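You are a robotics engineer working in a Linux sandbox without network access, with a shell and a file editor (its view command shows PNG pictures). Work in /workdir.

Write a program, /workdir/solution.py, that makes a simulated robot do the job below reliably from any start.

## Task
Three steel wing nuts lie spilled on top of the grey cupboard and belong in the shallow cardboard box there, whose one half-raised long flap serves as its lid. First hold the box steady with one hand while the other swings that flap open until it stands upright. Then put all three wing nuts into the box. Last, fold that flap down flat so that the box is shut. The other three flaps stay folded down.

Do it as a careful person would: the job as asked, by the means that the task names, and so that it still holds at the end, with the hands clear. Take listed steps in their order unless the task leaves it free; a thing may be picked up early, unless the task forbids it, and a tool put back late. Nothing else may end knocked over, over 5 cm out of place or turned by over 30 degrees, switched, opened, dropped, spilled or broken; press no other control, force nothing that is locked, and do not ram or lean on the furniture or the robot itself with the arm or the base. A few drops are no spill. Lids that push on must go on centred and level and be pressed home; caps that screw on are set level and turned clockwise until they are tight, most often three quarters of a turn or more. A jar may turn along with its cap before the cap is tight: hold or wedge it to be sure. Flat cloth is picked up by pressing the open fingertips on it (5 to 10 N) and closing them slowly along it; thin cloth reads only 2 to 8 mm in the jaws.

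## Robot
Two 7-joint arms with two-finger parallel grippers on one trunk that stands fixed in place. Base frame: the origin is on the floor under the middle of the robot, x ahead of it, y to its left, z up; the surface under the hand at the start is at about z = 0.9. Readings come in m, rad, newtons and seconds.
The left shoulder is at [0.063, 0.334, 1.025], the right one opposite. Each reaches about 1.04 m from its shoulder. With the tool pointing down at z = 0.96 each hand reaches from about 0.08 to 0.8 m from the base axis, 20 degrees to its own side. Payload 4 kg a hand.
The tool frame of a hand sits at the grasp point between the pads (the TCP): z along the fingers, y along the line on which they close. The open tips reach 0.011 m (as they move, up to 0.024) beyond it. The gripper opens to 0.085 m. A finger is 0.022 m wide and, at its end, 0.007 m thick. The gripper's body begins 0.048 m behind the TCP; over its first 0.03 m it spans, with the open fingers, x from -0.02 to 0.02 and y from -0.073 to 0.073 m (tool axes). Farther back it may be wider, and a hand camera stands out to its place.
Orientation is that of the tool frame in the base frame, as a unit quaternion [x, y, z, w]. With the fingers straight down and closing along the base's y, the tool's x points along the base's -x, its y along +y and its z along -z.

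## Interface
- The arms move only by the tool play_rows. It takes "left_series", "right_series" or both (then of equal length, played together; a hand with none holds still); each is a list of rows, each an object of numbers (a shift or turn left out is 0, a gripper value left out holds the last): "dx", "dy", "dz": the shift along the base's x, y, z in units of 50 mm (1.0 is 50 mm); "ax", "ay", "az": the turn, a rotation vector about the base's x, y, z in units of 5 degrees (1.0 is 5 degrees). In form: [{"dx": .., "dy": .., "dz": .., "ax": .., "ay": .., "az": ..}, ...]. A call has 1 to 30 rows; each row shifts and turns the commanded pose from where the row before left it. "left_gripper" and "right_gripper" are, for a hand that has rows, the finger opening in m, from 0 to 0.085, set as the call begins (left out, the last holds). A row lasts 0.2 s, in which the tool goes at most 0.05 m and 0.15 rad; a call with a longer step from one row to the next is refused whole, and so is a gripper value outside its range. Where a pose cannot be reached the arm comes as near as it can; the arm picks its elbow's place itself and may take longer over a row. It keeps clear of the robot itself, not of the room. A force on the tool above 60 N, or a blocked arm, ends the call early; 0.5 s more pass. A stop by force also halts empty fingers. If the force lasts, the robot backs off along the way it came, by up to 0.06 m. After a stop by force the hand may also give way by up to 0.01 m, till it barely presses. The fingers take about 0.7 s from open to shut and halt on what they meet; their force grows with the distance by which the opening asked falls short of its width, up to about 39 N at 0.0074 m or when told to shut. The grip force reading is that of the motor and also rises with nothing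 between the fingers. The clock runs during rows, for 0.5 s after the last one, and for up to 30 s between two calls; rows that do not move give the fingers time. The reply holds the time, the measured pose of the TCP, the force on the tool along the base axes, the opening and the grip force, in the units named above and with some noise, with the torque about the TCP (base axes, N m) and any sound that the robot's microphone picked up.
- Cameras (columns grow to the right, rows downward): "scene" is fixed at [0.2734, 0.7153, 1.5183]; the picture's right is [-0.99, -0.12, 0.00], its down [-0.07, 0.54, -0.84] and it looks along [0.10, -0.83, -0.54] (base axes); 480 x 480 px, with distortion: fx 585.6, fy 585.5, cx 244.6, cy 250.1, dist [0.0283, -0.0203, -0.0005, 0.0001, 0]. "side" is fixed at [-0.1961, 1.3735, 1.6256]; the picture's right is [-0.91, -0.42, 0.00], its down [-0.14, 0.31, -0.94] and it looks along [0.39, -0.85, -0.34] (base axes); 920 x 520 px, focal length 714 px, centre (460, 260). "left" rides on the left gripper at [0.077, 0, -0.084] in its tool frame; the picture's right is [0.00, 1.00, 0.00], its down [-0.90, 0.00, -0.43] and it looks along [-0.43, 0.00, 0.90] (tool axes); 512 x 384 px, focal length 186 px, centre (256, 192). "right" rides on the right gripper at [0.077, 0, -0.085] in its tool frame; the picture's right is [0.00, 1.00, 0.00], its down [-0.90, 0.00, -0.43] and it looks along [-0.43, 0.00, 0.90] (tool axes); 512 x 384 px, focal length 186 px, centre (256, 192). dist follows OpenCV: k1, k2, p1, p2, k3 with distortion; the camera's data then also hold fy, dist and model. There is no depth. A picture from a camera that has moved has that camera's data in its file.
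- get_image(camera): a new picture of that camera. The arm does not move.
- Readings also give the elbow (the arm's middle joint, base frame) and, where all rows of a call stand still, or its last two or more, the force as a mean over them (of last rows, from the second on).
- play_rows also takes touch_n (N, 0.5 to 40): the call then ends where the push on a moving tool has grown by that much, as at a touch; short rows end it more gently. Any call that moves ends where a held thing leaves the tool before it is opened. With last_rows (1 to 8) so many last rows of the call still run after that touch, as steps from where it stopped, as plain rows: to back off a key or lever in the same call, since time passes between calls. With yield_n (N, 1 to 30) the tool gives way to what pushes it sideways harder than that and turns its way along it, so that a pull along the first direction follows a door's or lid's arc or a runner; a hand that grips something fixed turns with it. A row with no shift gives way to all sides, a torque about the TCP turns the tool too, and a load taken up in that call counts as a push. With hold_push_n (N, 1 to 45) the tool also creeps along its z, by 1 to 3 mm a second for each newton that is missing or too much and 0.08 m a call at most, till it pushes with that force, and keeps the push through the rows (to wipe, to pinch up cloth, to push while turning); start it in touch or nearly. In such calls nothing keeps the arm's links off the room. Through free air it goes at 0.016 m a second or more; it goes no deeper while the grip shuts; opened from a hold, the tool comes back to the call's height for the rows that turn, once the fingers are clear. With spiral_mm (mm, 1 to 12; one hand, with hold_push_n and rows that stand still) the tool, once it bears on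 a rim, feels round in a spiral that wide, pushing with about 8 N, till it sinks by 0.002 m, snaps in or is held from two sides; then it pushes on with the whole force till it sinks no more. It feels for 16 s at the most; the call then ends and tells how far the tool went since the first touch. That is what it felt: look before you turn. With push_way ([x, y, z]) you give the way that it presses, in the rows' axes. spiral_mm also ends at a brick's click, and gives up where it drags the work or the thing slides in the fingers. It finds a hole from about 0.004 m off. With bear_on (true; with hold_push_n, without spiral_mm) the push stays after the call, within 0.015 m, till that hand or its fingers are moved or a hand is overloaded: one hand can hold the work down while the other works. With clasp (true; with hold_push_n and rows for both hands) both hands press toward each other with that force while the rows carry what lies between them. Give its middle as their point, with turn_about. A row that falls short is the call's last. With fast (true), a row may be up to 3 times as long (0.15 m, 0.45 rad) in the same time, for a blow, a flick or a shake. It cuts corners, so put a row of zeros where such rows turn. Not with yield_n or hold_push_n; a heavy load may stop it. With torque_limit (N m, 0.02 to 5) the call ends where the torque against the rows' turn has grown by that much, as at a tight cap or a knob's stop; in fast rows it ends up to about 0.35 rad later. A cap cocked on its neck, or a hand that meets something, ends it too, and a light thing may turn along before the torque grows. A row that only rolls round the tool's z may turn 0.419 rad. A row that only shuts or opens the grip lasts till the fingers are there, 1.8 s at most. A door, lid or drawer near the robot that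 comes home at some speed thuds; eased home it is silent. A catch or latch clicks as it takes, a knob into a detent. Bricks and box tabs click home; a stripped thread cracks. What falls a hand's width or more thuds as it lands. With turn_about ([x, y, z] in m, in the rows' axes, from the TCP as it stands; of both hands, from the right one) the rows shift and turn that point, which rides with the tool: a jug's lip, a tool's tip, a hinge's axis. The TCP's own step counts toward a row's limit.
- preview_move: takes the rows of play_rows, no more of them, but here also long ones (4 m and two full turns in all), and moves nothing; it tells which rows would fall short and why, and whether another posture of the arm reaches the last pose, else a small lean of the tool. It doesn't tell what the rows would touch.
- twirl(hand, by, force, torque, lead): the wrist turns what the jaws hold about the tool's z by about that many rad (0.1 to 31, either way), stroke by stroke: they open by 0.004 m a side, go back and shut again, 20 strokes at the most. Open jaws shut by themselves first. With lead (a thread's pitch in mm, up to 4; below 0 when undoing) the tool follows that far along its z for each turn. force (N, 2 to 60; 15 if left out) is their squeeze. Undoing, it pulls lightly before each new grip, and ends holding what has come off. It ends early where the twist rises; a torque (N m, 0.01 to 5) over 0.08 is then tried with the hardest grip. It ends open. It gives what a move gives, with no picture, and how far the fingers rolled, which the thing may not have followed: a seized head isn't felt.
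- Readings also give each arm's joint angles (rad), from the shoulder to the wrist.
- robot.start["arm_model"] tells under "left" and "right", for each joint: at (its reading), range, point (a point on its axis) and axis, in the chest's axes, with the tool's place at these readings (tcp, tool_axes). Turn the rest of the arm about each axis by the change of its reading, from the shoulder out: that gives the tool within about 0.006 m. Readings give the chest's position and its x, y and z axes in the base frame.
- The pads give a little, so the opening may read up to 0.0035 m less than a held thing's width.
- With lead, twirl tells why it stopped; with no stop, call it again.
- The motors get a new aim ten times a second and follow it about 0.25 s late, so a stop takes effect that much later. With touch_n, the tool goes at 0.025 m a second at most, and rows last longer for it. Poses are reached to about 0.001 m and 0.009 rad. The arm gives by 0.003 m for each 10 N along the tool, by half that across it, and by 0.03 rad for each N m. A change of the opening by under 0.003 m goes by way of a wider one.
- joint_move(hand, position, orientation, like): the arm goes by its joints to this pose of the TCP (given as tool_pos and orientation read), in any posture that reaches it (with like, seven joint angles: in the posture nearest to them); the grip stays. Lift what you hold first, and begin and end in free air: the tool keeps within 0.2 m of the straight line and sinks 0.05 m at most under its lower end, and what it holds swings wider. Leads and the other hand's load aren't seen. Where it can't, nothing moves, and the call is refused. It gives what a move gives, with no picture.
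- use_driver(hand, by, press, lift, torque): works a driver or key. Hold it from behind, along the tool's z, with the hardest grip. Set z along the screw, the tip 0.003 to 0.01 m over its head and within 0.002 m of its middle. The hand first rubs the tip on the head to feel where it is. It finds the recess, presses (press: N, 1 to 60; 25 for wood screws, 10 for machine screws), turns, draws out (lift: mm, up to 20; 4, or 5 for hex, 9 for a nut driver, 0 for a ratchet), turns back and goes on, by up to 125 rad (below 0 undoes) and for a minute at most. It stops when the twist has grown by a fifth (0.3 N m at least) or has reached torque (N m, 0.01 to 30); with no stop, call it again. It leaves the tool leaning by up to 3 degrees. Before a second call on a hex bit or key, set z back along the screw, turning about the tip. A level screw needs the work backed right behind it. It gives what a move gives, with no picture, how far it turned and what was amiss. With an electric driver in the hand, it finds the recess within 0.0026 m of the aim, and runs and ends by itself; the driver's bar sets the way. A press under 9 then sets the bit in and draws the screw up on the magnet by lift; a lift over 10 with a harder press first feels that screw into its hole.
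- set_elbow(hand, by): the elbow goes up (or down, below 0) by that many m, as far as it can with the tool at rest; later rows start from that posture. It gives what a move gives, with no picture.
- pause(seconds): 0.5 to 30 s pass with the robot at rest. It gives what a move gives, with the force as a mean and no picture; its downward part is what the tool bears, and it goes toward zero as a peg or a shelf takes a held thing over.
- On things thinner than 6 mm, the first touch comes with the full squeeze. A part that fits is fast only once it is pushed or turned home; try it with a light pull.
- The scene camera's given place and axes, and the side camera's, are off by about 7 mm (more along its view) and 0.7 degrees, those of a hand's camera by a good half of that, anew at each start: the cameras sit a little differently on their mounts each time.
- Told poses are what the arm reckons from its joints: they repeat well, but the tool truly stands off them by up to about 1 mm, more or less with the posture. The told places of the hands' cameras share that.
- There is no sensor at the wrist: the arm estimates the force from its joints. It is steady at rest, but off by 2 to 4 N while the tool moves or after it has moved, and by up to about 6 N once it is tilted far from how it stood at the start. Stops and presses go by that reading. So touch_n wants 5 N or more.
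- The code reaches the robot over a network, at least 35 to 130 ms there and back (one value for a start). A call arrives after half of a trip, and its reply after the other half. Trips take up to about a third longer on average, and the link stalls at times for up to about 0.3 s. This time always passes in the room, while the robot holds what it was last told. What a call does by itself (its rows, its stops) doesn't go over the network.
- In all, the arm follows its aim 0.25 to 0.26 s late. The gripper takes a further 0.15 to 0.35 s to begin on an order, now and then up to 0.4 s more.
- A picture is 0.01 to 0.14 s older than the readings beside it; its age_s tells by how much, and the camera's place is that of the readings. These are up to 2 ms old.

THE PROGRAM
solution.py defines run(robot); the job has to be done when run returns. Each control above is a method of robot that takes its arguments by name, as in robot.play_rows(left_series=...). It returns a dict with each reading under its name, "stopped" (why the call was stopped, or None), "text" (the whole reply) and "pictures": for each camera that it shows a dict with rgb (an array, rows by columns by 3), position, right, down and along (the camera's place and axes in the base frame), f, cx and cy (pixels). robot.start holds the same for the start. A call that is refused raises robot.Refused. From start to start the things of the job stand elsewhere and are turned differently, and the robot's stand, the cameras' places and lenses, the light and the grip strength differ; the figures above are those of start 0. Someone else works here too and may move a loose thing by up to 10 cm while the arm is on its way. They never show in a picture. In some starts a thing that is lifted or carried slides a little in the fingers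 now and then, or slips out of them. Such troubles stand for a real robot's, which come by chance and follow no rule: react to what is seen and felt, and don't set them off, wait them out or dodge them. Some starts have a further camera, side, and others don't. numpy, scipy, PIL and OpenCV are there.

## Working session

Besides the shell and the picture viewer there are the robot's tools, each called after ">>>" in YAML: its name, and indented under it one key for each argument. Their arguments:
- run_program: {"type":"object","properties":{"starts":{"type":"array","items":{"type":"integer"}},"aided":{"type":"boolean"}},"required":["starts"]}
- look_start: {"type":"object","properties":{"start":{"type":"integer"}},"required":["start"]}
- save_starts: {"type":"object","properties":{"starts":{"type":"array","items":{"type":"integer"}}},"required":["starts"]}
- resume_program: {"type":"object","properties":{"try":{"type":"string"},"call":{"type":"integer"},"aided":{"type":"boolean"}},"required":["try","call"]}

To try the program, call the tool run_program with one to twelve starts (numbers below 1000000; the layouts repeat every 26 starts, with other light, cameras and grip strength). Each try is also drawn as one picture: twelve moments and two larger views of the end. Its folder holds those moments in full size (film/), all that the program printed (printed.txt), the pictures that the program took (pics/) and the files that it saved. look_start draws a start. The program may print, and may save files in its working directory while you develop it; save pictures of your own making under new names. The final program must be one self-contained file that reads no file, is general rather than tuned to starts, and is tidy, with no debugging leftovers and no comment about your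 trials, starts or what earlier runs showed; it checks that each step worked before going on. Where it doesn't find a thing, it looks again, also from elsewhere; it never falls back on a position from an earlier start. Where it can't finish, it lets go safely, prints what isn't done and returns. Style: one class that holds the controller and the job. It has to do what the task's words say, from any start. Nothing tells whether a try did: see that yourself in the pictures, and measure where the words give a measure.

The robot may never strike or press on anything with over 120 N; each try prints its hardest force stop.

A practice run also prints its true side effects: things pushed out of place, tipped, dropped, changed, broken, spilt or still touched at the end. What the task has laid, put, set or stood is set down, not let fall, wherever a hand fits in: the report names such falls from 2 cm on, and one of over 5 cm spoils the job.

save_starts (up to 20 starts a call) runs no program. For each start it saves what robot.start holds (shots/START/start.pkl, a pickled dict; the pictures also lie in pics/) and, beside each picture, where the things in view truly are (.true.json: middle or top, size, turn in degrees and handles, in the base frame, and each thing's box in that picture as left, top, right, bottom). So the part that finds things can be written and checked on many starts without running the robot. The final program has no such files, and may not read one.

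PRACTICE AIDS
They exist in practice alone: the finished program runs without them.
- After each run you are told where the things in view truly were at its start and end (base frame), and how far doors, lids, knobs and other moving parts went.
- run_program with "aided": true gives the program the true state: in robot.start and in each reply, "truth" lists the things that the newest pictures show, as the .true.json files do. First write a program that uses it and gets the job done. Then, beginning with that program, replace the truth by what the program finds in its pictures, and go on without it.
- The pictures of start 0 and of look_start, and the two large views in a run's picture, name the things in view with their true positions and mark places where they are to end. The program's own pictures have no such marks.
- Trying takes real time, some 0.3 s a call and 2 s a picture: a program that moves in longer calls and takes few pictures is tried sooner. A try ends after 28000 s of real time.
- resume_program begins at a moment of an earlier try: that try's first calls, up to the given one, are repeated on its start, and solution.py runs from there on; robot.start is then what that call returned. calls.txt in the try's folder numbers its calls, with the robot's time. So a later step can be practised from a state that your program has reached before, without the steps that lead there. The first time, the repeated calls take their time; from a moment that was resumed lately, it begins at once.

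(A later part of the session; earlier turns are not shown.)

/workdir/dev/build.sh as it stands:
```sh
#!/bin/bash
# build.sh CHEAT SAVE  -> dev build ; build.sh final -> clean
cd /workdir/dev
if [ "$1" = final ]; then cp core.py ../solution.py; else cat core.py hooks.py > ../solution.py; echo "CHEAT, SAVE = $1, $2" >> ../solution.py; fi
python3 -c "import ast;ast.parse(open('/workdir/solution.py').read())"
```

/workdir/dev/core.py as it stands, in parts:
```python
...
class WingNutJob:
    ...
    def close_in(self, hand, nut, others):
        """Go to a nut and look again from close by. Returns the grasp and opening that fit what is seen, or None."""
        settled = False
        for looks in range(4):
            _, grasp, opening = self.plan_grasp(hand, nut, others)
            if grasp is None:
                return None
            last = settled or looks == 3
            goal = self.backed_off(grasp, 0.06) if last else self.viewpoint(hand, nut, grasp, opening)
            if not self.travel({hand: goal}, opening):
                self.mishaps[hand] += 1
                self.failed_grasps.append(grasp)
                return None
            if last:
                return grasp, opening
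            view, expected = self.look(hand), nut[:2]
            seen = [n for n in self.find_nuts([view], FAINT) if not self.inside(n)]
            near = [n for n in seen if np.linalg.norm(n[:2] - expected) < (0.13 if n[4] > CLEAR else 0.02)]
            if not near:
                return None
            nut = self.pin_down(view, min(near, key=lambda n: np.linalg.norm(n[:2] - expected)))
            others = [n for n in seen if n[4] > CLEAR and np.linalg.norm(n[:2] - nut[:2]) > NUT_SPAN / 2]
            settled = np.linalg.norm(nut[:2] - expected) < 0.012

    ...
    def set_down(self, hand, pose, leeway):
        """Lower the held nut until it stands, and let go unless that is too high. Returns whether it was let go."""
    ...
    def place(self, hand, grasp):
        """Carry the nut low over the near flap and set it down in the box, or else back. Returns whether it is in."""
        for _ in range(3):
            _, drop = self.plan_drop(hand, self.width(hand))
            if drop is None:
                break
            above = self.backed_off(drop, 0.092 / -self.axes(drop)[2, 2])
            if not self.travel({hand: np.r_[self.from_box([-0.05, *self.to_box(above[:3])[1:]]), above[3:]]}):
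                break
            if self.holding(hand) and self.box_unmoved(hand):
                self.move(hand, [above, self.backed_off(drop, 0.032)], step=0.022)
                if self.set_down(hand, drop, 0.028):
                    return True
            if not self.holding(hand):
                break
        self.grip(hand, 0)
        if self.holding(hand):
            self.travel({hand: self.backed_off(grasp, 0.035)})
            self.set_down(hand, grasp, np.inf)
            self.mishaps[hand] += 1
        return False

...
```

```bash
cd /workdir/dev; python3 - <<'E'
s=open('core.py').read()
a='''            self.set_down(hand, grasp, np.inf)
            self.mishaps[hand] += 1
'''
assert s.count(a)==1
s=s.replace(a,a+'''            self.failed_grasps.append(grasp)
''')
open('core.py','w').write(s)
E
./build.sh 0 5
```

```text
(no output)
```

>>> run_program:
  starts: [13,7,9,17,25,14]
  aided: true

```text
start 13: the program ran to its end; ended at 69 s after 106 calls; force stops 0; side effects: none; picture: runs/023_start13/film.png
truly, at the start (base frame, m): sample carton middle [0.674, -0.101, 0.937], turned 91.0 degrees; sample carton front flap middle [0.743, -0.1, 1.011], turned to 45.0 degrees (shut 90.0, open 0.0); wing nut middle [0.388, 0.076, 0.91], turned -120.0 degrees; wing nut middle [0.438, -0.009, 0.91], turned 91.0 degrees; wing nut middle [0.361, 0.233, 0.91], turned -61.0 degrees; glue remover spray trigger middle [0.628, 0.271, 1.08], turned to -0.0 degrees (shut 0.0, open 20.0); glue remover spray middle [0.628, 0.241, 1.012], turned -90.0 degrees; measuring jug middle [0.438, 0.401, 0.972], turned -90.0 degrees; sample carton back flap middle [0.618, -0.101, 0.982], turned to 84.0 degrees (shut 90.0, open 0.0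); sample carton right flap middle [0.672, 0.062, 0.972], turned to 89.4 degrees (shut 90.0, open 0.0); sample carton left flap middle [0.676, -0.264, 0.972], turned to 89.4 degrees (shut 90.0, open 0.0)
truly, at the end (base frame, m): sample carton middle [0.674, -0.101, 0.937], turned 91.0 degrees; sample carton front flap middle [0.743, -0.1, 1.011], turned to 45.0 degrees (shut 90.0, open 0.0); wing nut middle [0.388, 0.076, 0.91], turned -120.0 degrees; wing nut middle [0.438, -0.009, 0.91], turned 91.0 degrees; wing nut middle [0.361, 0.233, 0.91], turned -61.0 degrees; measuring jug middle [0.438, 0.401, 0.972], turned -90.0 degrees; gear oil bottle middle [0.458, 0.58, 1.011], turned -90.0 degrees; glue remover spray trigger middle [0.628, 0.271, 1.08], turned to -0.0 degrees (shut 0.0, open 20.0); glue remover spray middle [0.628, 0.241, 1.012], turned -90.0 degrees
truly, parts that move: sample carton front flap turns from 90 (shut) to 0 (open) degrees: 45 at the start, 45 to 45 on the way, 45 at the end; glue remover spray trigger turns from 0 (shut) to 20 (open) degrees: -0 at the start, -0 to -0 on the way, -0 at the end; sample carton back flap turns from 90 (shut) to 0 (open) degrees: 84 at the start, 84 to 84 on the way, 84 at the end; sample carton right flap turns from 90 (shut) to 0 (open) degrees: 89.4 at the start, 89.4 to 89.4 on the way, 89.4 at the end; sample carton left flap turns from 90 (shut) to 0 (open) degrees: 89.4 at the start, 89.4 to 89.4 on the way, 89.4 at the end

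start 7: the program ran to its end; ended at 77 s after 103 calls; force stops 0; side effects: none; picture: runs/023_start7/film.png
truly, at the start (base frame, m): sample carton middle [0.61, -0.166, 0.937], turned 90.0 degrees; sample carton front flap middle [0.679, -0.166, 1.011], turned to 45.0 degrees (shut 90.0, open 0.0); wing nut middle [0.44, -0.113, 0.91], turned -54.0 degrees; wing nut middle [0.363, 0.096, 0.91], turned -47.0 degrees; wing nut middle [0.524, 0.139, 0.91], turned -54.0 degrees; sample carton back flap middle [0.554, -0.166, 0.982], turned to 84.0 degrees (shut 90.0, open 0.0); measuring jug middle [0.48, 0.285, 0.972], turned -90.0 degrees; sample carton left flap middle [0.61, -0.329, 0.972], turned to 89.4 degrees (shut 90.0, open 0.0); glue remover spray trigger middle [0.67, 0.155, 1.08], turned to -0.0 degrees (shut 0.0, open 20.0); sample carton right flap middle [0.61, -0.003, 0.972], turned to 89.4 degrees (shut 90.0, open 0.0); glue remover spray middle [0.67, 0.125, 1.012], turned -90.0 degrees; lid middle [0.5, 0.464, 1.115], turned -90.0 degrees; gear oil bottle middle [0.5, 0.464, 1.011], turned -90.0 degrees
truly, at the end (base frame, m): sample carton middle [0.61, -0.166, 0.937], turned 90.0 degrees; sample carton front flap middle [0.679, -0.166, 1.011], turned to 45.0 degrees (shut 90.0, open 0.0); wing nut middle [0.44, -0.113, 0.91], turned -54.0 degrees; wing nut middle [0.363, 0.096, 0.91], turned -47.0 degrees; wing nut middle [0.524, 0.139, 0.91], turned -54.0 degrees; lid middle [0.5, 0.464, 1.115], turned -90.0 degrees; measuring jug middle [0.48, 0.285, 0.972], turned -90.0 degrees; gear oil bottle middle [0.5, 0.464, 1.011], turned -90.0 degrees; sample carton back flap middle [0.554, -0.166, 0.982], turned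 to 84.0 degrees (shut 90.0, open 0.0); sample carton left flap middle [0.61, -0.329, 0.972], turned to 89.4 degrees (shut 90.0, open 0.0); glue remover spray trigger middle [0.67, 0.155, 1.08], turned to -0.0 degrees (shut 0.0, open 20.0)
truly, parts that move: sample carton front flap turns from 90 (shut) to 0 (open) degrees: 45 at the start, 45 to 45 on the way, 45 at the end; sample carton back flap turns from 90 (shut) to 0 (open) degrees: 84 at the start, 84 to 84 on the way, 84 at the end; sample carton left flap turns from 90 (shut) to 0 (open) degrees: 89.4 at the start, 89.4 to 89.4 on the way, 89.4 at the end; glue remover spray trigger turns from 0 (shut) to 20 (open) degrees: -0 at the start, -0 to -0 on the way, -0 at the end; sample carton right flap turns from 90 (shut) to 0 (open) degrees: 89.4 at the start, 89.4 to 89.4 on the way, 89.4 at the end

start 9: the program ran to its end; ended at 91 s after 106 calls; force stops 0; side effects: none; picture: runs/023_start9/film.png
truly, at the start (base frame, m): sample carton middle [0.528, -0.182, 0.937], turned 85.0 degrees; sample carton front flap middle [0.597, -0.188, 1.011], turned to 45.0 degrees (shut 90.0, open 0.0); wing nut middle [0.338, -0.076, 0.91], turned 58.0 degrees; sample carton top [0.528, -0.182, 0.908], turned 85.0 degrees; wing nut middle [0.359, -0.225, 0.91], turned -11.0 degrees; wing nut middle [0.517, 0.158, 0.91], turned 55.0 degrees; sample carton right flap middle [0.543, -0.019, 0.972], turned to 89.4 degrees (shut 90.0, open 0.0); glue remover spray trigger middle [0.62, 0.182, 1.08], turned to -0.0 degrees (shut 0.0, open 20.0); sample carton back flap middle [0.473, -0.177, 0.982], turned to 84.0 degrees (shut 90.0, open 0.0); sample carton left flap middle [0.513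, -0.344, 0.972], turned to 89.4 degrees (shut 90.0, open 0.0); glue remover spray middle [0.62, 0.152, 1.012], turned -90.0 degrees; measuring jug middle [0.43, 0.312, 0.972], turned -90.0 degrees
truly, at the end (base frame, m): sample carton middle [0.528, -0.182, 0.937], turned 85.0 degrees; sample carton front flap middle [0.597, -0.188, 1.011], turned to 45.0 degrees (shut 90.0, open 0.0); wing nut middle [0.338, -0.076, 0.91], turned 58.0 degrees; sample carton top [0.528, -0.182, 0.908], turned 85.0 degrees; wing nut middle [0.359, -0.225, 0.91], turned -11.0 degrees; wing nut middle [0.517, 0.158, 0.91], turned 55.0 degrees; measuring jug middle [0.43, 0.312, 0.972], turned -90.0 degrees; gear oil bottle middle [0.45, 0.491, 1.011], turned -90.0 degrees; sample carton left flap middle [0.513, -0.344, 0.972], turned to 89.4 degrees (shut 90.0, open 0.0); sample carton back flap middle [0.473, -0.177, 0.982], turned to 84.0 degrees (shut 90.0, open 0.0); glue remover spray trigger middle [0.62, 0.182, 1.08], turned to -0.0 degrees (shut 0.0, open 20.0); glue remover spray middle [0.62, 0.152, 1.012], turned -90.0 degrees; funnel middle [0.63, 0.411, 0.962], turned -90.0 degrees
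truly, parts that move: sample carton front flap turns from 90 (shut) to 0 (open) degrees: 45 at the start, 45 to 45 on the way, 45 at the end; sample carton right flap turns from 90 (shut) to 0 (open) degrees: 89.4 at the start, 89.4 to 89.4 on the way, 89.4 at the end; glue remover spray trigger turns from 0 (shut) to 20 (open) degrees: -0 at the start, -0 to -0 on the way, -0 at the end; sample carton back flap turns from 90 (shut) to 0 (open) degrees: 84 at the start, 84 to 84 on the way, 84 at the end; sample carton left flap turns from 90 (shut) to 0 (open) degrees: 89.4 at the start, 89.4 to 89.4 on the way, 89.4 at the end

start 17: the program ran to its end; ended at 76 s after 105 calls; force stops 0; side effects: none; picture: runs/023_start17/film.png
truly, at the start (base frame, m): sample carton middle [0.56, -0.176, 0.937], turned 90.0 degrees; sample carton front flap middle [0.629, -0.176, 1.011], turned to 45.0 degrees (shut 90.0, open 0.0); wing nut middle [0.366, -0.095, 0.91], turned -20.0 degrees; sample carton top [0.56, -0.176, 0.908], turned 90.0 degrees; wing nut middle [0.416, -0.319, 0.91], turned -127.0 degrees; wing nut middle [0.531, 0.076, 0.91], turned 34.0 degrees; glue remover spray trigger middle [0.62, 0.145, 1.08], turned to -0.0 degrees (shut 0.0, open 20.0); sample carton right flap middle [0.56, -0.013, 0.972], turned to 89.4 degrees (shut 90.0, open 0.0); measuring jug middle [0.43, 0.275, 0.972], turned -90.0 degrees; sample carton back flap middle [0.504, -0.176, 0.982], turned to 84.0 degrees (shut 90.0, open 0.0); glue remover spray middle [0.62, 0.115, 1.012], turned -90.0 degrees; sample carton left flap middle [0.56, -0.339, 0.972], turned to 89.4 degrees (shut 90.0, open 0.0); lid middle [0.45, 0.454, 1.115], turned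 -90.0 degrees; gear oil bottle middle [0.45, 0.454, 1.011], turned -90.0 degrees
truly, at the end (base frame, m): sample carton middle [0.56, -0.176, 0.937], turned 90.0 degrees; sample carton front flap middle [0.629, -0.176, 1.011], turned to 45.0 degrees (shut 90.0, open 0.0); wing nut middle [0.366, -0.095, 0.91], turned -20.0 degrees; sample carton top [0.56, -0.176, 0.908], turned 90.0 degrees; wing nut middle [0.416, -0.319, 0.91], turned -127.0 degrees; wing nut middle [0.531, 0.076, 0.91], turned 34.0 degrees; lid middle [0.45, 0.454, 1.115], turned -90.0 degrees; measuring jug middle [0.43, 0.275, 0.972], turned -90.0 degrees; gear oil bottle middle [0.45, 0.454, 1.011], turned -90.0 degrees; sample carton back flap middle [0.504, -0.176, 0.982], turned to 84.0 degrees (shut 90.0, open 0.0); sample carton left flap middle [0.56, -0.339, 0.972], turned to 89.4 degrees (shut 90.0, open 0.0); glue remover spray trigger middle [0.62, 0.145, 1.08], turned to -0.0 degrees (shut 0.0, open 20.0); funnel middle [0.63, 0.374, 0.962], turned -90.0 degrees
truly, parts that move: sample carton front flap turns from 90 (shut) to 0 (open) degrees: 45 at the start, 45 to 45 on the way, 45 at the end; glue remover spray trigger turns from 0 (shut) to 20 (open) degrees: -0 at the start, -0 to -0 on the way, -0 at the end; sample carton right flap turns from 90 (shut) to 0 (open) degrees: 89.4 at the start, 89.4 to 89.4 on the way, 89.4 at the end; sample carton back flap turns from 90 (shut) to 0 (open) degrees: 84 at the start, 84 to 84 on the way, 84 at the end; sample carton left flap turns from 90 (shut) to 0 (open) degrees: 89.4 at the start, 89.4 to 89.4 on the way, 89.4 at the end

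start 25: the program ran to its end; ended at 67 s after 106 calls; force stops 0; side effects: none; picture: runs/023_start25/film.png
truly, at the start (base frame, m): sample carton middle [0.56, -0.13, 0.937], turned 90.0 degrees; sample carton front flap middle [0.629, -0.13, 1.011], turned to 45.0 degrees (shut 90.0, open 0.0); wing nut middle [0.304, -0.05, 0.91], turned -86.0 degrees; sample carton top [0.56, -0.13, 0.908], turned 90.0 degrees; wing nut middle [0.401, 0.122, 0.91], turned 171.0 degrees; wing nut middle [0.333, 0.234, 0.91], turned -164.0 degrees; glue remover spray trigger middle [0.62, 0.19, 1.08], turned to -0.0 degrees (shut 0.0, open 20.0); measuring jug middle [0.43, 0.319, 0.972], turned -90.0 degrees; sample carton right flap middle [0.56, 0.033, 0.972], turned to 89.4 degrees (shut 90.0, open 0.0); sample carton back flap middle [0.504, -0.13, 0.982], turned to 84.0 degrees (shut 90.0, open 0.0); glue remover spray middle [0.62, 0.159, 1.012], turned -90.0 degrees; sample carton left flap middle [0.56, -0.293, 0.972], turned to 89.4 degrees (shut 90.0, open 0.0); gear oil bottle middle [0.45, 0.5, 1.011], turned -90.0 degrees
truly, at the end (base frame, m): sample carton middle [0.56, -0.13, 0.937], turned 90.0 degrees; sample carton front flap middle [0.629, -0.13, 1.011], turned to 45.0 degrees (shut 90.0, open 0.0); wing nut middle [0.304, -0.05, 0.91], turned -86.0 degrees; sample carton top [0.56, -0.13, 0.908], turned 90.0 degrees; wing nut middle [0.401, 0.122, 0.91], turned 171.0 degrees; wing nut middle [0.333, 0.234, 0.91], turned -164.0 degrees; measuring jug middle [0.43, 0.319, 0.972], turned -90.0 degrees; gear oil bottle middle [0.45, 0.5, 1.011], turned -90.0 degrees; sample carton left flap middle [0.56, -0.293, 0.972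], turned to 89.4 degrees (shut 90.0, open 0.0); sample carton back flap middle [0.504, -0.13, 0.982], turned to 84.0 degrees (shut 90.0, open 0.0); glue remover spray trigger middle [0.62, 0.19, 1.08], turned to -0.0 degrees (shut 0.0, open 20.0); glue remover spray middle [0.62, 0.159, 1.012], turned -90.0 degrees
truly, parts that move: sample carton front flap turns from 90 (shut) to 0 (open) degrees: 45 at the start, 45 to 45 on the way, 45 at the end; glue remover spray trigger turns from 0 (shut) to 20 (open) degrees: -0 at the start, -0 to -0 on the way, -0 at the end; sample carton right flap turns from 90 (shut) to 0 (open) degrees: 89.4 at the start, 89.4 to 89.4 on the way, 89.4 at the end; sample carton back flap turns from 90 (shut) to 0 (open) degrees: 84 at the start, 84 to 84 on the way, 84 at the end; sample carton left flap turns from 90 (shut) to 0 (open) degrees: 89.4 at the start, 89.4 to 89.4 on the way, 89.4 at the end

start 14: the program ran to its end; ended at 57 s after 106 calls; force stops 0; side effects: none; picture: runs/023_start14/film.png
truly, at the start (base frame, m): sample carton middle [0.609, -0.023, 0.937], turned 93.0 degrees; sample carton front flap middle [0.678, -0.02, 1.011], turned to 45.0 degrees (shut 90.0, open 0.0); wing nut middle [0.453, 0.013, 0.91], turned 156.0 degrees; sample carton top [0.609, -0.023, 0.908], turned 93.0 degrees; wing nut middle [0.456, -0.16, 0.91], turned 94.0 degrees; wing nut middle [0.365, 0.042, 0.91], turned -60.0 degrees; sample carton back flap middle [0.553, -0.026, 0.982], turned to 84.0 degrees (shut 90.0, open 0.0); sample carton right flap middle [0.601, 0.14, 0.972], turned to 89.4 degrees (shut 90.0, open 0.0); sample carton left flap middle [0.617, -0.186, 0.972], turned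 to 89.4 degrees (shut 90.0, open 0.0); glue remover spray trigger middle [0.653, 0.321, 1.08], turned to -0.0 degrees (shut 0.0, open 20.0); glue remover spray middle [0.653, 0.29, 1.012], turned -90.0 degrees; measuring jug middle [0.463, 0.45, 0.972], turned -90.0 degrees
truly, at the end (base frame, m): sample carton middle [0.609, -0.023, 0.937], turned 93.0 degrees; sample carton front flap middle [0.678, -0.02, 1.011], turned to 45.0 degrees (shut 90.0, open 0.0); wing nut middle [0.453, 0.013, 0.91], turned 156.0 degrees; sample carton top [0.609, -0.023, 0.908], turned 93.0 degrees; wing nut middle [0.456, -0.16, 0.91], turned 94.0 degrees; wing nut middle [0.365, 0.042, 0.91], turned -60.0 degrees; measuring jug middle [0.463, 0.45, 0.972], turned -90.0 degrees; lid middle [0.483, 0.63, 1.115], turned -90.0 degrees; glue remover spray trigger middle [0.653, 0.321, 1.08], turned to -0.0 degrees (shut 0.0, open 20.0); gear oil bottle middle [0.483, 0.63, 1.011], turned -90.0 degrees; sample carton left flap middle [0.617, -0.186, 0.972], turned to 89.4 degrees (shut 90.0, open 0.0); glue remover spray middle [0.653, 0.29, 1.012], turned -90.0 degrees; sample carton right flap middle [0.601, 0.14, 0.972], turned to 89.4 degrees (shut 90.0, open 0.0)
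truly, parts that move: sample carton front flap turns from 90 (shut) to 0 (open) degrees: 45 at the start, 45 to 45 on the way, 45 at the end; sample carton back flap turns from 90 (shut) to 0 (open) degrees: 84 at the start, 84 to 84 on the way, 84 at the end; sample carton right flap turns from 90 (shut) to 0 (open) degrees: 89.4 at the start, 89.4 to 89.4 on the way, 89.4 at the end; sample carton left flap turns from 90 (shut) to 0 (open) degrees: 89.4 at the start, 89.4 to 89.4 on the way, 89.4 at the end; glue remover spray trigger turns from 0 (shut) to 20 (open) degrees: -0 at the start, -0 to -0 on the way, -0 at the end
```

```bash
cd /workdir; dev/build.sh final; for d in runs/023_*; do echo == $d; grep -E "BAD|NOGRASP| bad " $d/log.txt | cut -c1-300 | tail -7; done
```

```text
== runs/023_start13
  54.8 bad 0 of 90
== runs/023_start14
  51.1 bad 0 of 90
== runs/023_start17
  22.4 NOGRASP [  0.576   0.158   0.9   -61.663   0.177]
  22.4 NOGRASP [ 0.575  0.152  0.9   49.628  0.177]
  67.5 bad 2 of 90
== runs/023_start25
  61.0 BAD right [ 0.359  0.324  0.9   46.471  0.21 ] [  36.791    2.536 -163.529] grasp row 6 of 16 right hand would fall short: row 8 (row 8: the arm would meet the other arm; short by 0.056 m and 0.0 rad; another posture of the arm reaches the last pose)
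  61.0 bad 1 of 90
== runs/023_start7
  23.2 NOGRASP [ 0.536  0.217  0.9   54.882  0.156]
  23.2 NOGRASP [ 0.496  0.2    0.9   79.328  0.156]
  23.2 NOGRASP [ 0.603  0.11   0.9   86.267  0.156]
  63.3 bad 3 of 90
== runs/023_start9
  32.9 BAD left [ 0.508  0.231  0.9   54.953  0.181] [-23.535  -9.279  39.953] grasp row 3 of 10 left hand would fall short: row 1, 5 (row 1: joint 6 at its end (1 is at the shoulder); short by 0.042 m and 0.07 rad; another posture of the arm reaches the last pose)
  84.1 bad 1 of 90
```

```bash
cd /workdir && cmp dev/core.py solution.py && echo same && wc -l solution.py && python3 -m py_compile solution.py && sed -n 1,330p solution.py
```

```text
same
918 solution.py
"""Open a cardboard box, put three wing nuts into it and shut it again.

A pose is [x, y, z, lean x, lean y, yaw]: the TCP, the angle by which the fingers point
away from straight down toward the base's x and y, and the hand's turn about the vertical.
The box frame lies on the cupboard under the box's middle, with x toward the lid's hinge.
"""
import itertools
from contextlib import suppress

import cv2
import numpy as np
from scipy import ndimage
from scipy.optimize import minimize
from scipy.spatial import cKDTree
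from scipy.spatial.transform import Rotation

DEG = np.pi / 180
SIDE = {"left": 1, "right": -1}
CORNERS = np.array(list(itertools.product((-1, 1), repeat=3)))

# The robot.
OPEN = 0.085
CAMERA = [0.077, 0, -0.085]     # in the tool frame
WRIST_TO_TCP, UPPER_ARM, FOREARM = 0.31, 0.421, 0.314
PARK = np.array([0.28, 0.33, 1.20, 0, 0, 35 * DEG])
ASIDE = [0.195, 0.53, 1.22, 0, 0, 80 * DEG]     # where the left hand waits while the right reaches across
DETOUR_X = 0.39     # where a hand goes round what stands on the cupboard
POSTURE = [-0.1, -0.2, 0.0, 1.5, 0.0, 1.8, 2.6]
LOOKOUTS = [
    {"left": [0.36, 0.04, 1.20, 10 * DEG, 0, 0], "right": [0.36, -0.27, 1.20, 10 * DEG, 0, -15 * DEG]},
    {"left": [0.52, 0.13, 1.20, 15 * DEG, 0, 0], "right": [0.50, -0.20, 1.20, 15 * DEG, 0, -5 * DEG]},
    {"left": [0.50, 0.31, 1.20, 15 * DEG, 0, 20 * DEG]},
    {"left": [0.34, 0.28, 1.20, 5 * DEG, 0, 20 * DEG], "right": [0.36, -0.08, 1.20, 10 * DEG, 0, 0]},
]
LOOKOUT_SHIFTS = [(0, 0), (0.015, -0.02), (-0.02, 0.02), (0.03, 0.01), (-0.01, -0.04)]

# The things of the job.
TABLE_Z = 0.9
BOX_X, BOX_Y, BOX_TOP, BOX_FLOOR = 0.105, 0.2125, 0.079, 0.008
HINGE_X, HINGE_Z, FLAP, CARD = 0.103, 0.077, 0.096, 0.004
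OPENING_X, OPENING_Y = (FLAP - HINGE_X, HINGE_X - CARD / 2), BOX_Y - FLAP - CARD / 2
UPRIGHT, SHUT = -1 * DEG, 90 * DEG
HOLD_Y, LID_Y = 0.11, -0.09     # where along the box the left hand holds it and the right moves the lid
NUTS, NUT_SPAN, NUT_HUB, NUT_MIDDLE = 3, 0.038, 0.012, 0.009
CLEAR, FAINT = 0.12, 0.045      # how well a sure nut and a doubtful one match a nut's pattern
AREA, MAP_STEP = [(0.2, 0.9), (-0.5, 0.6)], 0.0015     # where things are looked for, and how finely

# The grasps to choose from, in degrees.
ASKEW = {0: 0, 15: 1.5, -15: 1.5, 30: 7, -30: 7, 45: 22, -45: 22, 90: 10, 78: 16, 102: 16}    # off the wings: its cost
LEANS = 0, 12, -12, 24, -24, -36, -48       # above 0 the hand's camera comes down
ROLLS = 0, 8, -8, 16, -16                   # one finger comes down
ALIKE = [0.03] * 3 + [10 * DEG, 10 * DEG, 18 * DEG]     # how little two poses differ that count as the same grasp


class WingNutJob:
    """The controller and the job. A step that cannot be done raises RuntimeError with the reason."""

    def __init__(self, robot):
        self.robot = robot
        self.state = dict(robot.start)
        self.shoulder = {
            hand: np.add(robot.start["chest position"], robot.start["arm_model"][hand]["point"][1]) for hand in SIDE}
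        self.camera_shift = {hand: np.zeros(3) for hand in SIDE}
        self.grey = {}
        self.box = None                     # x, y, yaw, lid angle from upright
        self.clutter = np.zeros((0, 3))     # points on the other things on the cupboard
        self.obstacles = self.clutter
        self.feet = self.clutter            # where those things stand
        self.top = None                     # the lowest and highest x and y of the cupboard's top
        self.packed = []                    # where nuts lie in the box, in its frame
        self.surveys = 0
        self.mishaps = {hand: 0 for hand in SIDE}
        self.failed_grasps = []

    # ------------------------------------------------------------------ geometry

    @staticmethod
    def axes(pose):
        """The tool's axes, as columns."""
        lean = Rotation.from_rotvec([pose[4], -pose[3], 0])
        return (lean * Rotation.from_rotvec([0, 0, pose[5]])).as_matrix() * [-1, 1, -1]

    def backed_off(self, pose, distance):
        return pose - np.r_[distance * self.axes(pose)[:, 2], 0, 0, 0]

    @staticmethod
    def finger_reach(width):
        """How far the fingertips stand beyond the TCP at this opening."""
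        return np.sqrt(0.0575 ** 2 - (width / 2 - 0.0055) ** 2) - 0.033

    def hand_blocks(self, width):
        """Middles and half sizes of blocks that enclose the hand, in the tool frame."""
        tip, pad = self.finger_reach(width), width / 2
        finger = [(-0.011, 0.011, pad, pad + 0.008, tip - 0.012, tip),
                  (-0.011, 0.011, pad, pad + 0.015, tip - 0.036, tip - 0.012),
                  (-0.019, 0.019, pad - 0.012, max(pad + 0.033, 0.047), -0.04, tip - 0.036),
                  (-0.02, 0.02, 0, 0.064 + 0.11 * width, -0.095, -0.04)]
        mirrored = [(x0, x1, -y1, -y0, z0, z1) for x0, x1, y0, y1, z0, z1 in finger]
        body = [(-0.033, 0.033, -0.04, 0.04, -0.095, -0.062),
                (-0.045, 0.045, -0.045, 0.045, -0.36, -0.09),
                (-0.06, -0.03, -0.02, 0.02, -0.13, -0.08),
                (0.058, 0.092, -0.022, 0.022, -0.118, -0.076),
                (0.035, 0.102, -0.022, 0.022, -0.125, -0.09),
                (0.03, 0.092, -0.047, 0.047, -0.165, -0.13)]
        limits = np.reshape(finger + mirrored + body, (-1, 3, 2))
        return limits.mean(2), np.diff(limits)[..., 0] / 2

    def tips_at(self, point, turn, width):
        """The pose with this lean and yaw that has the pads round the point and their lowest corner at its height."""
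        axes = self.axes(np.r_[0, 0, 0, turn])
        reach = self.finger_reach(width)
        tcp = point - axes[:, 2] * (reach - 0.006)
        tcp[2] = point[2] - axes[2, 2] * reach + abs(axes[2, 0]) * 0.011 + abs(axes[2, 1]) * (width / 2 + 0.007)
        return np.r_[tcp, turn]

    def from_box(self, points, box=None):
        x, y, yaw = (self.box if box is None else box)[:3]
        cos, sin = np.cos(yaw), np.sin(yaw)
        return np.asarray(points) @ [[cos, sin, 0], [-sin, cos, 0], [0, 0, 1]] + [x, y, TABLE_Z]

    def to_box(self, points):
        x, y, yaw = self.box[:3]
        cos, sin = np.cos(yaw), np.sin(yaw)
        return (np.asarray(points) - [x, y, TABLE_Z]) @ [[cos, -sin, 0], [sin, cos, 0], [0, 0, 1]]

    def box_turn(self, lean_x, lean_y, yaw):
        """A lean and yaw given in the box frame, in the base frame."""
        cos, sin = np.cos(self.box[2]), np.sin(self.box[2])
        return np.array([cos * lean_x - sin * lean_y, sin * lean_x + cos * lean_y, yaw + self.box[2]])

    @staticmethod
    def on_lid(angle, out, y, off):
        """The point so far out from the hinge and so far off the lid's outer side, in the box frame."""
        cos, sin = np.cos(angle), np.sin(angle)
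        return [HINGE_X - out * sin + off * cos, y, HINGE_Z + out * cos + off * sin]

    def box_surface(self):
        """Points on the box's walls, its folded flaps and its lid."""
        xs, ys = np.linspace(-BOX_X, BOX_X, 29), np.linspace(-BOX_Y, BOX_Y, 57)
        heights = np.linspace(0.012, BOX_TOP - CARD, 7)
        points = [(x, y, z) for x in xs[[0, -1]] for y in ys for z in heights]
        points += [(x, y, z) for x in xs for y in ys[[0, -1]] for z in heights]
        points += [(x, y, BOX_TOP) for x in np.linspace(-BOX_X, FLAP - HINGE_X, 13) for y in ys]
        points += [(x, side * y, BOX_TOP - CARD) for x in xs[13:] for side in (-1, 1)
                   for y in np.linspace(BOX_Y - FLAP - CARD / 2, BOX_Y, 13)]
        points += [self.on_lid(self.box[3], out, y, -CARD / 2) for out in np.linspace(0, FLAP, 13) for y in ys]
        return self.from_box(points)

    @staticmethod
    def between(start, goal, step, turn):
        """Evenly spaced poses after the start, up to the goal."""
        change = goal - start
        angle = np.linalg.norm(change[3:5]) + abs(change[5])
        count = int(np.ceil(max(np.linalg.norm(change[:3]) / step, angle / turn, 1)))
        return [start + change * k / count for k in range(1, count + 1)]

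    def clearance(self, path, width, points=None):
        """The least distance between the hand and the obstacles along a path of poses."""
        points = self.obstacles if points is None else points
        middles, halves = self.hand_blocks(width)
        poses = [path[0]] + [p for a, b in zip(path, path[1:]) for p in self.between(a, b, 0.02, 0.2)]
        least = 0.05
        for pose in poses:
            local = (points - pose[:3]) @ self.axes(pose)
            local = local[(np.abs(local[:, 0] - 0.02) < 0.11) & (np.abs(local[:, 1]) < 0.105) & (local[:, 2] < 0.06)]
            if len(local):
                outside = np.maximum(np.abs(local[:, None] - middles) - halves, 0)
                least = min(least, np.sqrt((outside ** 2).sum(2).min()))
            if least == 0:
                break
        return least

    def comfortable(self, hand, pose):
        """Whether the arm reaches the pose with the elbow up and the wrist short of its stops."""
        pointing = self.axes(pose)[:, 2]
        wrist = pose[:3] - WRIST_TO_TCP * pointing - self.shoulder[hand]
        distance, bearing = np.linalg.norm(wrist), np.arctan2(wrist[1], wrist[0])
        if not 0.27 < distance < 0.715:
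            return False
        bend = np.arccos((FOREARM ** 2 + distance ** 2 - UPPER_ARM ** 2) / (2 * FOREARM * distance))
        slope = np.arcsin(wrist[2] / distance) - bend
        forearm = [np.cos(slope) * np.cos(bearing), np.cos(slope) * np.sin(bearing), np.sin(slope)]
        return np.dot(forearm, pointing) > np.cos(1.98) and 0.2 < SIDE[hand] * (pose[5] - bearing) < 5.5

    # ------------------------------------------------------------------ motion

    def pose(self, hand):
        axes = Rotation.from_quat(self.state[f"{hand}_orientation"]).as_matrix()
        lean = axes[:2, 2] / np.sinc(np.arccos(np.clip(-axes[2, 2], -1, 1)) / np.pi)
        level = Rotation.from_rotvec([-lean[1], lean[0], 0]).apply(axes[:, 1])
        yaw = SIDE[hand] * np.arctan2(-level[0], level[1])
        return np.r_[self.state[f"{hand}_tool_pos"], lean, SIDE[hand] * ((yaw + np.pi / 2) % (2 * np.pi) - np.pi / 2)]

    def width(self, hand):
        return self.state[f"{hand}_gripper_width"]

    def at(self, hand, pose):
        return (np.abs(self.pose(hand) - pose) < [0.005] * 3 + [0.06] * 3).all()

    def steps(self, hand, path, step):
        """The poses, one for each row, that lead from the hand's own along a path."""
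        poses = [self.pose(hand)]
        for goal in path:
            poses += self.between(poses[-1], np.asarray(goal, float), step, 0.13)
        return poses

    def row(self, start, goal):
        spin = Rotation.from_matrix(self.axes(goal) @ self.axes(start).T).as_rotvec()
        values = np.r_[(goal[:3] - start[:3]) / 0.05, spin / (5 * DEG)].round(5)
        return dict(zip(("dx", "dy", "dz", "ax", "ay", "az"), values.tolist()))

    def play(self, series, opening=None, **options):
        """Take hands through their poses, and no farther once one falls behind. Returns whether all arrived."""
        count = max(len(poses) for poses in series.values())
        series = {hand: poses + poses[-1:] * (count - len(poses)) for hand, poses in series.items()}
        if opening is not None:
            options.update({f"{hand}_gripper": float(np.clip(opening, 0, OPEN)) for hand in series})
        for first in range(0, count - 1, 30):
            chunk = {hand: poses[first:first + 31] for hand, poses in series.items()}
            rows = {f"{hand}_series": list(map(self.row, poses, poses[1:])) for hand, poses in chunk.items()}
            try:
                self.state.update(self.robot.play_rows(**rows, **options))
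            except self.robot.Refused:
                return False
            if self.state["stopped"] or not all(self.at(hand, poses[-1]) for hand, poses in chunk.items()):
                return False
        return True

    def move(self, hand, path, opening=None, step=0.035, **options):
        return self.play({hand: self.steps(hand, path, step)}, opening, **options)

    def grip(self, hand, opening, **options):
        self.play({hand: [self.pose(hand)] * 6}, opening, **options)

    def route(self, hand, start, goal, width):
        """The lowest clear path between two poses, else the roomiest: straight, or up, across and down."""
        margin = np.clip(min(self.clearance([pose], width) for pose in (start, goal)) - 0.002, 0, 0.012)
        direct, roundabout = [[goal]], []
        for height in TABLE_Z + np.array([0.13, 0.17, 0.22, 0.27, 0.31]):
            rise = [[p + [0, 0, lift, 0, 0, 0], self.backed_off(p, lift / -self.axes(p)[2, 2])]
                    for p, lift in ((p, max(height - p[2], 0)) for p in (start, goal))]
            for up, down in itertools.product(*rise):
                direct.append([up, down, goal])
                front = np.r_[DETOUR_X, (up[1] + down[1]) / 2, height]
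                roundabout.append([up, np.r_[front, up[3:]], np.r_[front, down[3:]], down, goal])

        def awkward(path):
            return not all(self.comfortable(hand, p) for p in path[:-1] if not np.allclose(p, start))

        options = []
        for path in sorted(direct + roundabout, key=awkward):
            room = self.clearance([start] + path, width)
            if room > margin:
                return path
            height = path[0][2] - TABLE_Z if len(path) > 1 else 0
            options.append((room + 0.002 * height - 0.0002 * awkward(path) - 0.00002 * len(path), path))
        return max(options, key=lambda option: option[0])[1]

    def travel(self, goals, opening=None):
        """Take one hand or both to these poses, clear of the box and the other things. Returns whether they arrived."""
        paths = {hand: self.route(hand, self.pose(hand), np.asarray(goal, float), max(self.width(hand), opening or 0))
                 for hand, goal in goals.items()}
        return self.play({hand: self.steps(hand, path, 0.04) for hand, path in paths.items()}, opening)

    def park(self, *hands):
        """Take hands out of the way, and their arms back into the posture that leaves the wrist most room."""
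        goals = {hand: PARK * [1, SIDE[hand], 1, 1, 1, SIDE[hand]] for hand in hands}
        away = {hand: goal for hand, goal in goals.items() if np.abs(self.pose(hand) - goal).max() > 0.02}
        if away and not self.travel(away):
            self.travel({hand: np.r_[goal[:3], self.pose(hand)[3:]] for hand, goal in away.items()})
        for hand, goal in goals.items():
            twisted = np.abs(np.subtract(self.state[f"{hand}_joint angles"], POSTURE)).max() > 0.45
            if twisted and np.linalg.norm(self.pose(hand)[:3] - goal[:3]) < 0.1:
                orientation = Rotation.from_matrix(self.axes(goal)).as_quat()
                with suppress(self.robot.Refused):
                    self.state.update(self.robot.joint_move(
                        hand=hand, position=goal[:3].tolist(), orientation=orientation.tolist(), like=POSTURE))

    # ------------------------------------------------------------------ pictures

    @staticmethod
    def project(view, points):
        """Pixel coordinates of points, with (0, 0) at the first pixel's middle; far outside for points behind."""
        local = (np.asarray(points) - view["position"]) @ np.array([view["right"], view["down"], view["along"]]).T
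        pixels = view["f"] * local[..., :2] / np.maximum(local[..., 2:], 0.005) + [view["cx"] - 0.5, view["cy"] - 0.5]
        return pixels.astype(np.float32)

    def sample(self, view, image, points):
        """The image's values at an array of points; 0 outside the picture."""
        pixels = self.project(view, points).reshape(len(points), -1, 2)
        return cv2.remap(image, pixels, None, cv2.INTER_LINEAR).reshape(points.shape[:-1] + image.shape[2:])

    def outline(self, view, solids):
        """The picture's cover, from 0 to 1, by convex solids given by their corners."""
        mask = np.zeros(view["rgb"].shape[:2], np.uint8)
        for corners in solids:
            pixels = np.clip(self.project(view, corners), -2000, 2000)
            cv2.fillConvexPoly(mask, cv2.convexHull((pixels * 16).astype(np.int32)), 255, cv2.LINE_AA, 4)
        return mask * np.float32(1 / 255)

    def box_solids(self, box):
        body = CORNERS * [BOX_X, BOX_Y, HINGE_Z / 2] + [0, 0, HINGE_Z / 2]
        lid = [self.on_lid(box[3], FLAP * (1 + a) / 2, (BOX_Y - CARD / 2) * b, CARD / 2 * c) for a, b, c in CORNERS]
        return [self.from_box(body, box), self.from_box(lid, box)]

    @staticmethod
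    def colours(rgb, blur):
        """Log brightness, yellowness and redness of each pixel."""
        logs = np.log(cv2.GaussianBlur(rgb.astype(np.float32), (0, 0), blur) + 2)
        return logs @ np.float32([[1 / 3, 0.5, 1], [1 / 3, 0.5, -1], [1 / 3, -1, 0]])

    def calibrate(self, hand):
        """Take the cupboard's grey from the first picture, and the camera's place from the open pads in it."""
        view, pose, pad = self.robot.start["pictures"][hand], self.pose(hand), self.width(hand) / 2
        axes = self.axes(pose)
        top = np.stack(np.meshgrid(np.arange(0.35, 0.65, 0.01), np.arange(-0.25, 0.3, 0.01), TABLE_Z), -1)[:, :, 0]
        seen = self.sample(view, self.colours(view["rgb"], 1), top).reshape(-1, 3)
        seen = seen[(seen[:, 1] < 0.3) & (seen[:, 0] > np.percentile(seen[:, 0], 90) - 0.7)]
        self.grey[hand] = np.median(seen, 0)

        edges = []      # points on the pads' edges, each with the way toward its brighter side
        for side in (-1, 1):
            edges += [([0.0097, side * (pad + 0.002), z], [0, side, 0]) for z in np.linspace(-0.025, 0.008, 12)]
            edges += [([0.0097, side * (pad + y), -0.027], [0, 0, 1]) for y in np.linspace(0.003, 0.006, 5)]
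            edges += [([x, side * (pad + 0.0003), 0.01], [0, -side, 1]) for x in np.linspace(-0.008, 0.009, 5)]
            edges += [([0.0097, side * (pad + y), 0.01], [0, 0, 1.5]) for y in np.linspace(0.0008, 0.0015, 3)]
        points, across = np.transpose(edges, (1, 0, 2))
        pairs = np.vstack([points + 0.0008 * across, points - 0.0008 * across])
        blue = np.log(cv2.GaussianBlur(view["rgb"][..., 2].astype(np.float32), (0, 0), 0.7) + 4)
        shift = np.zeros(3)
```

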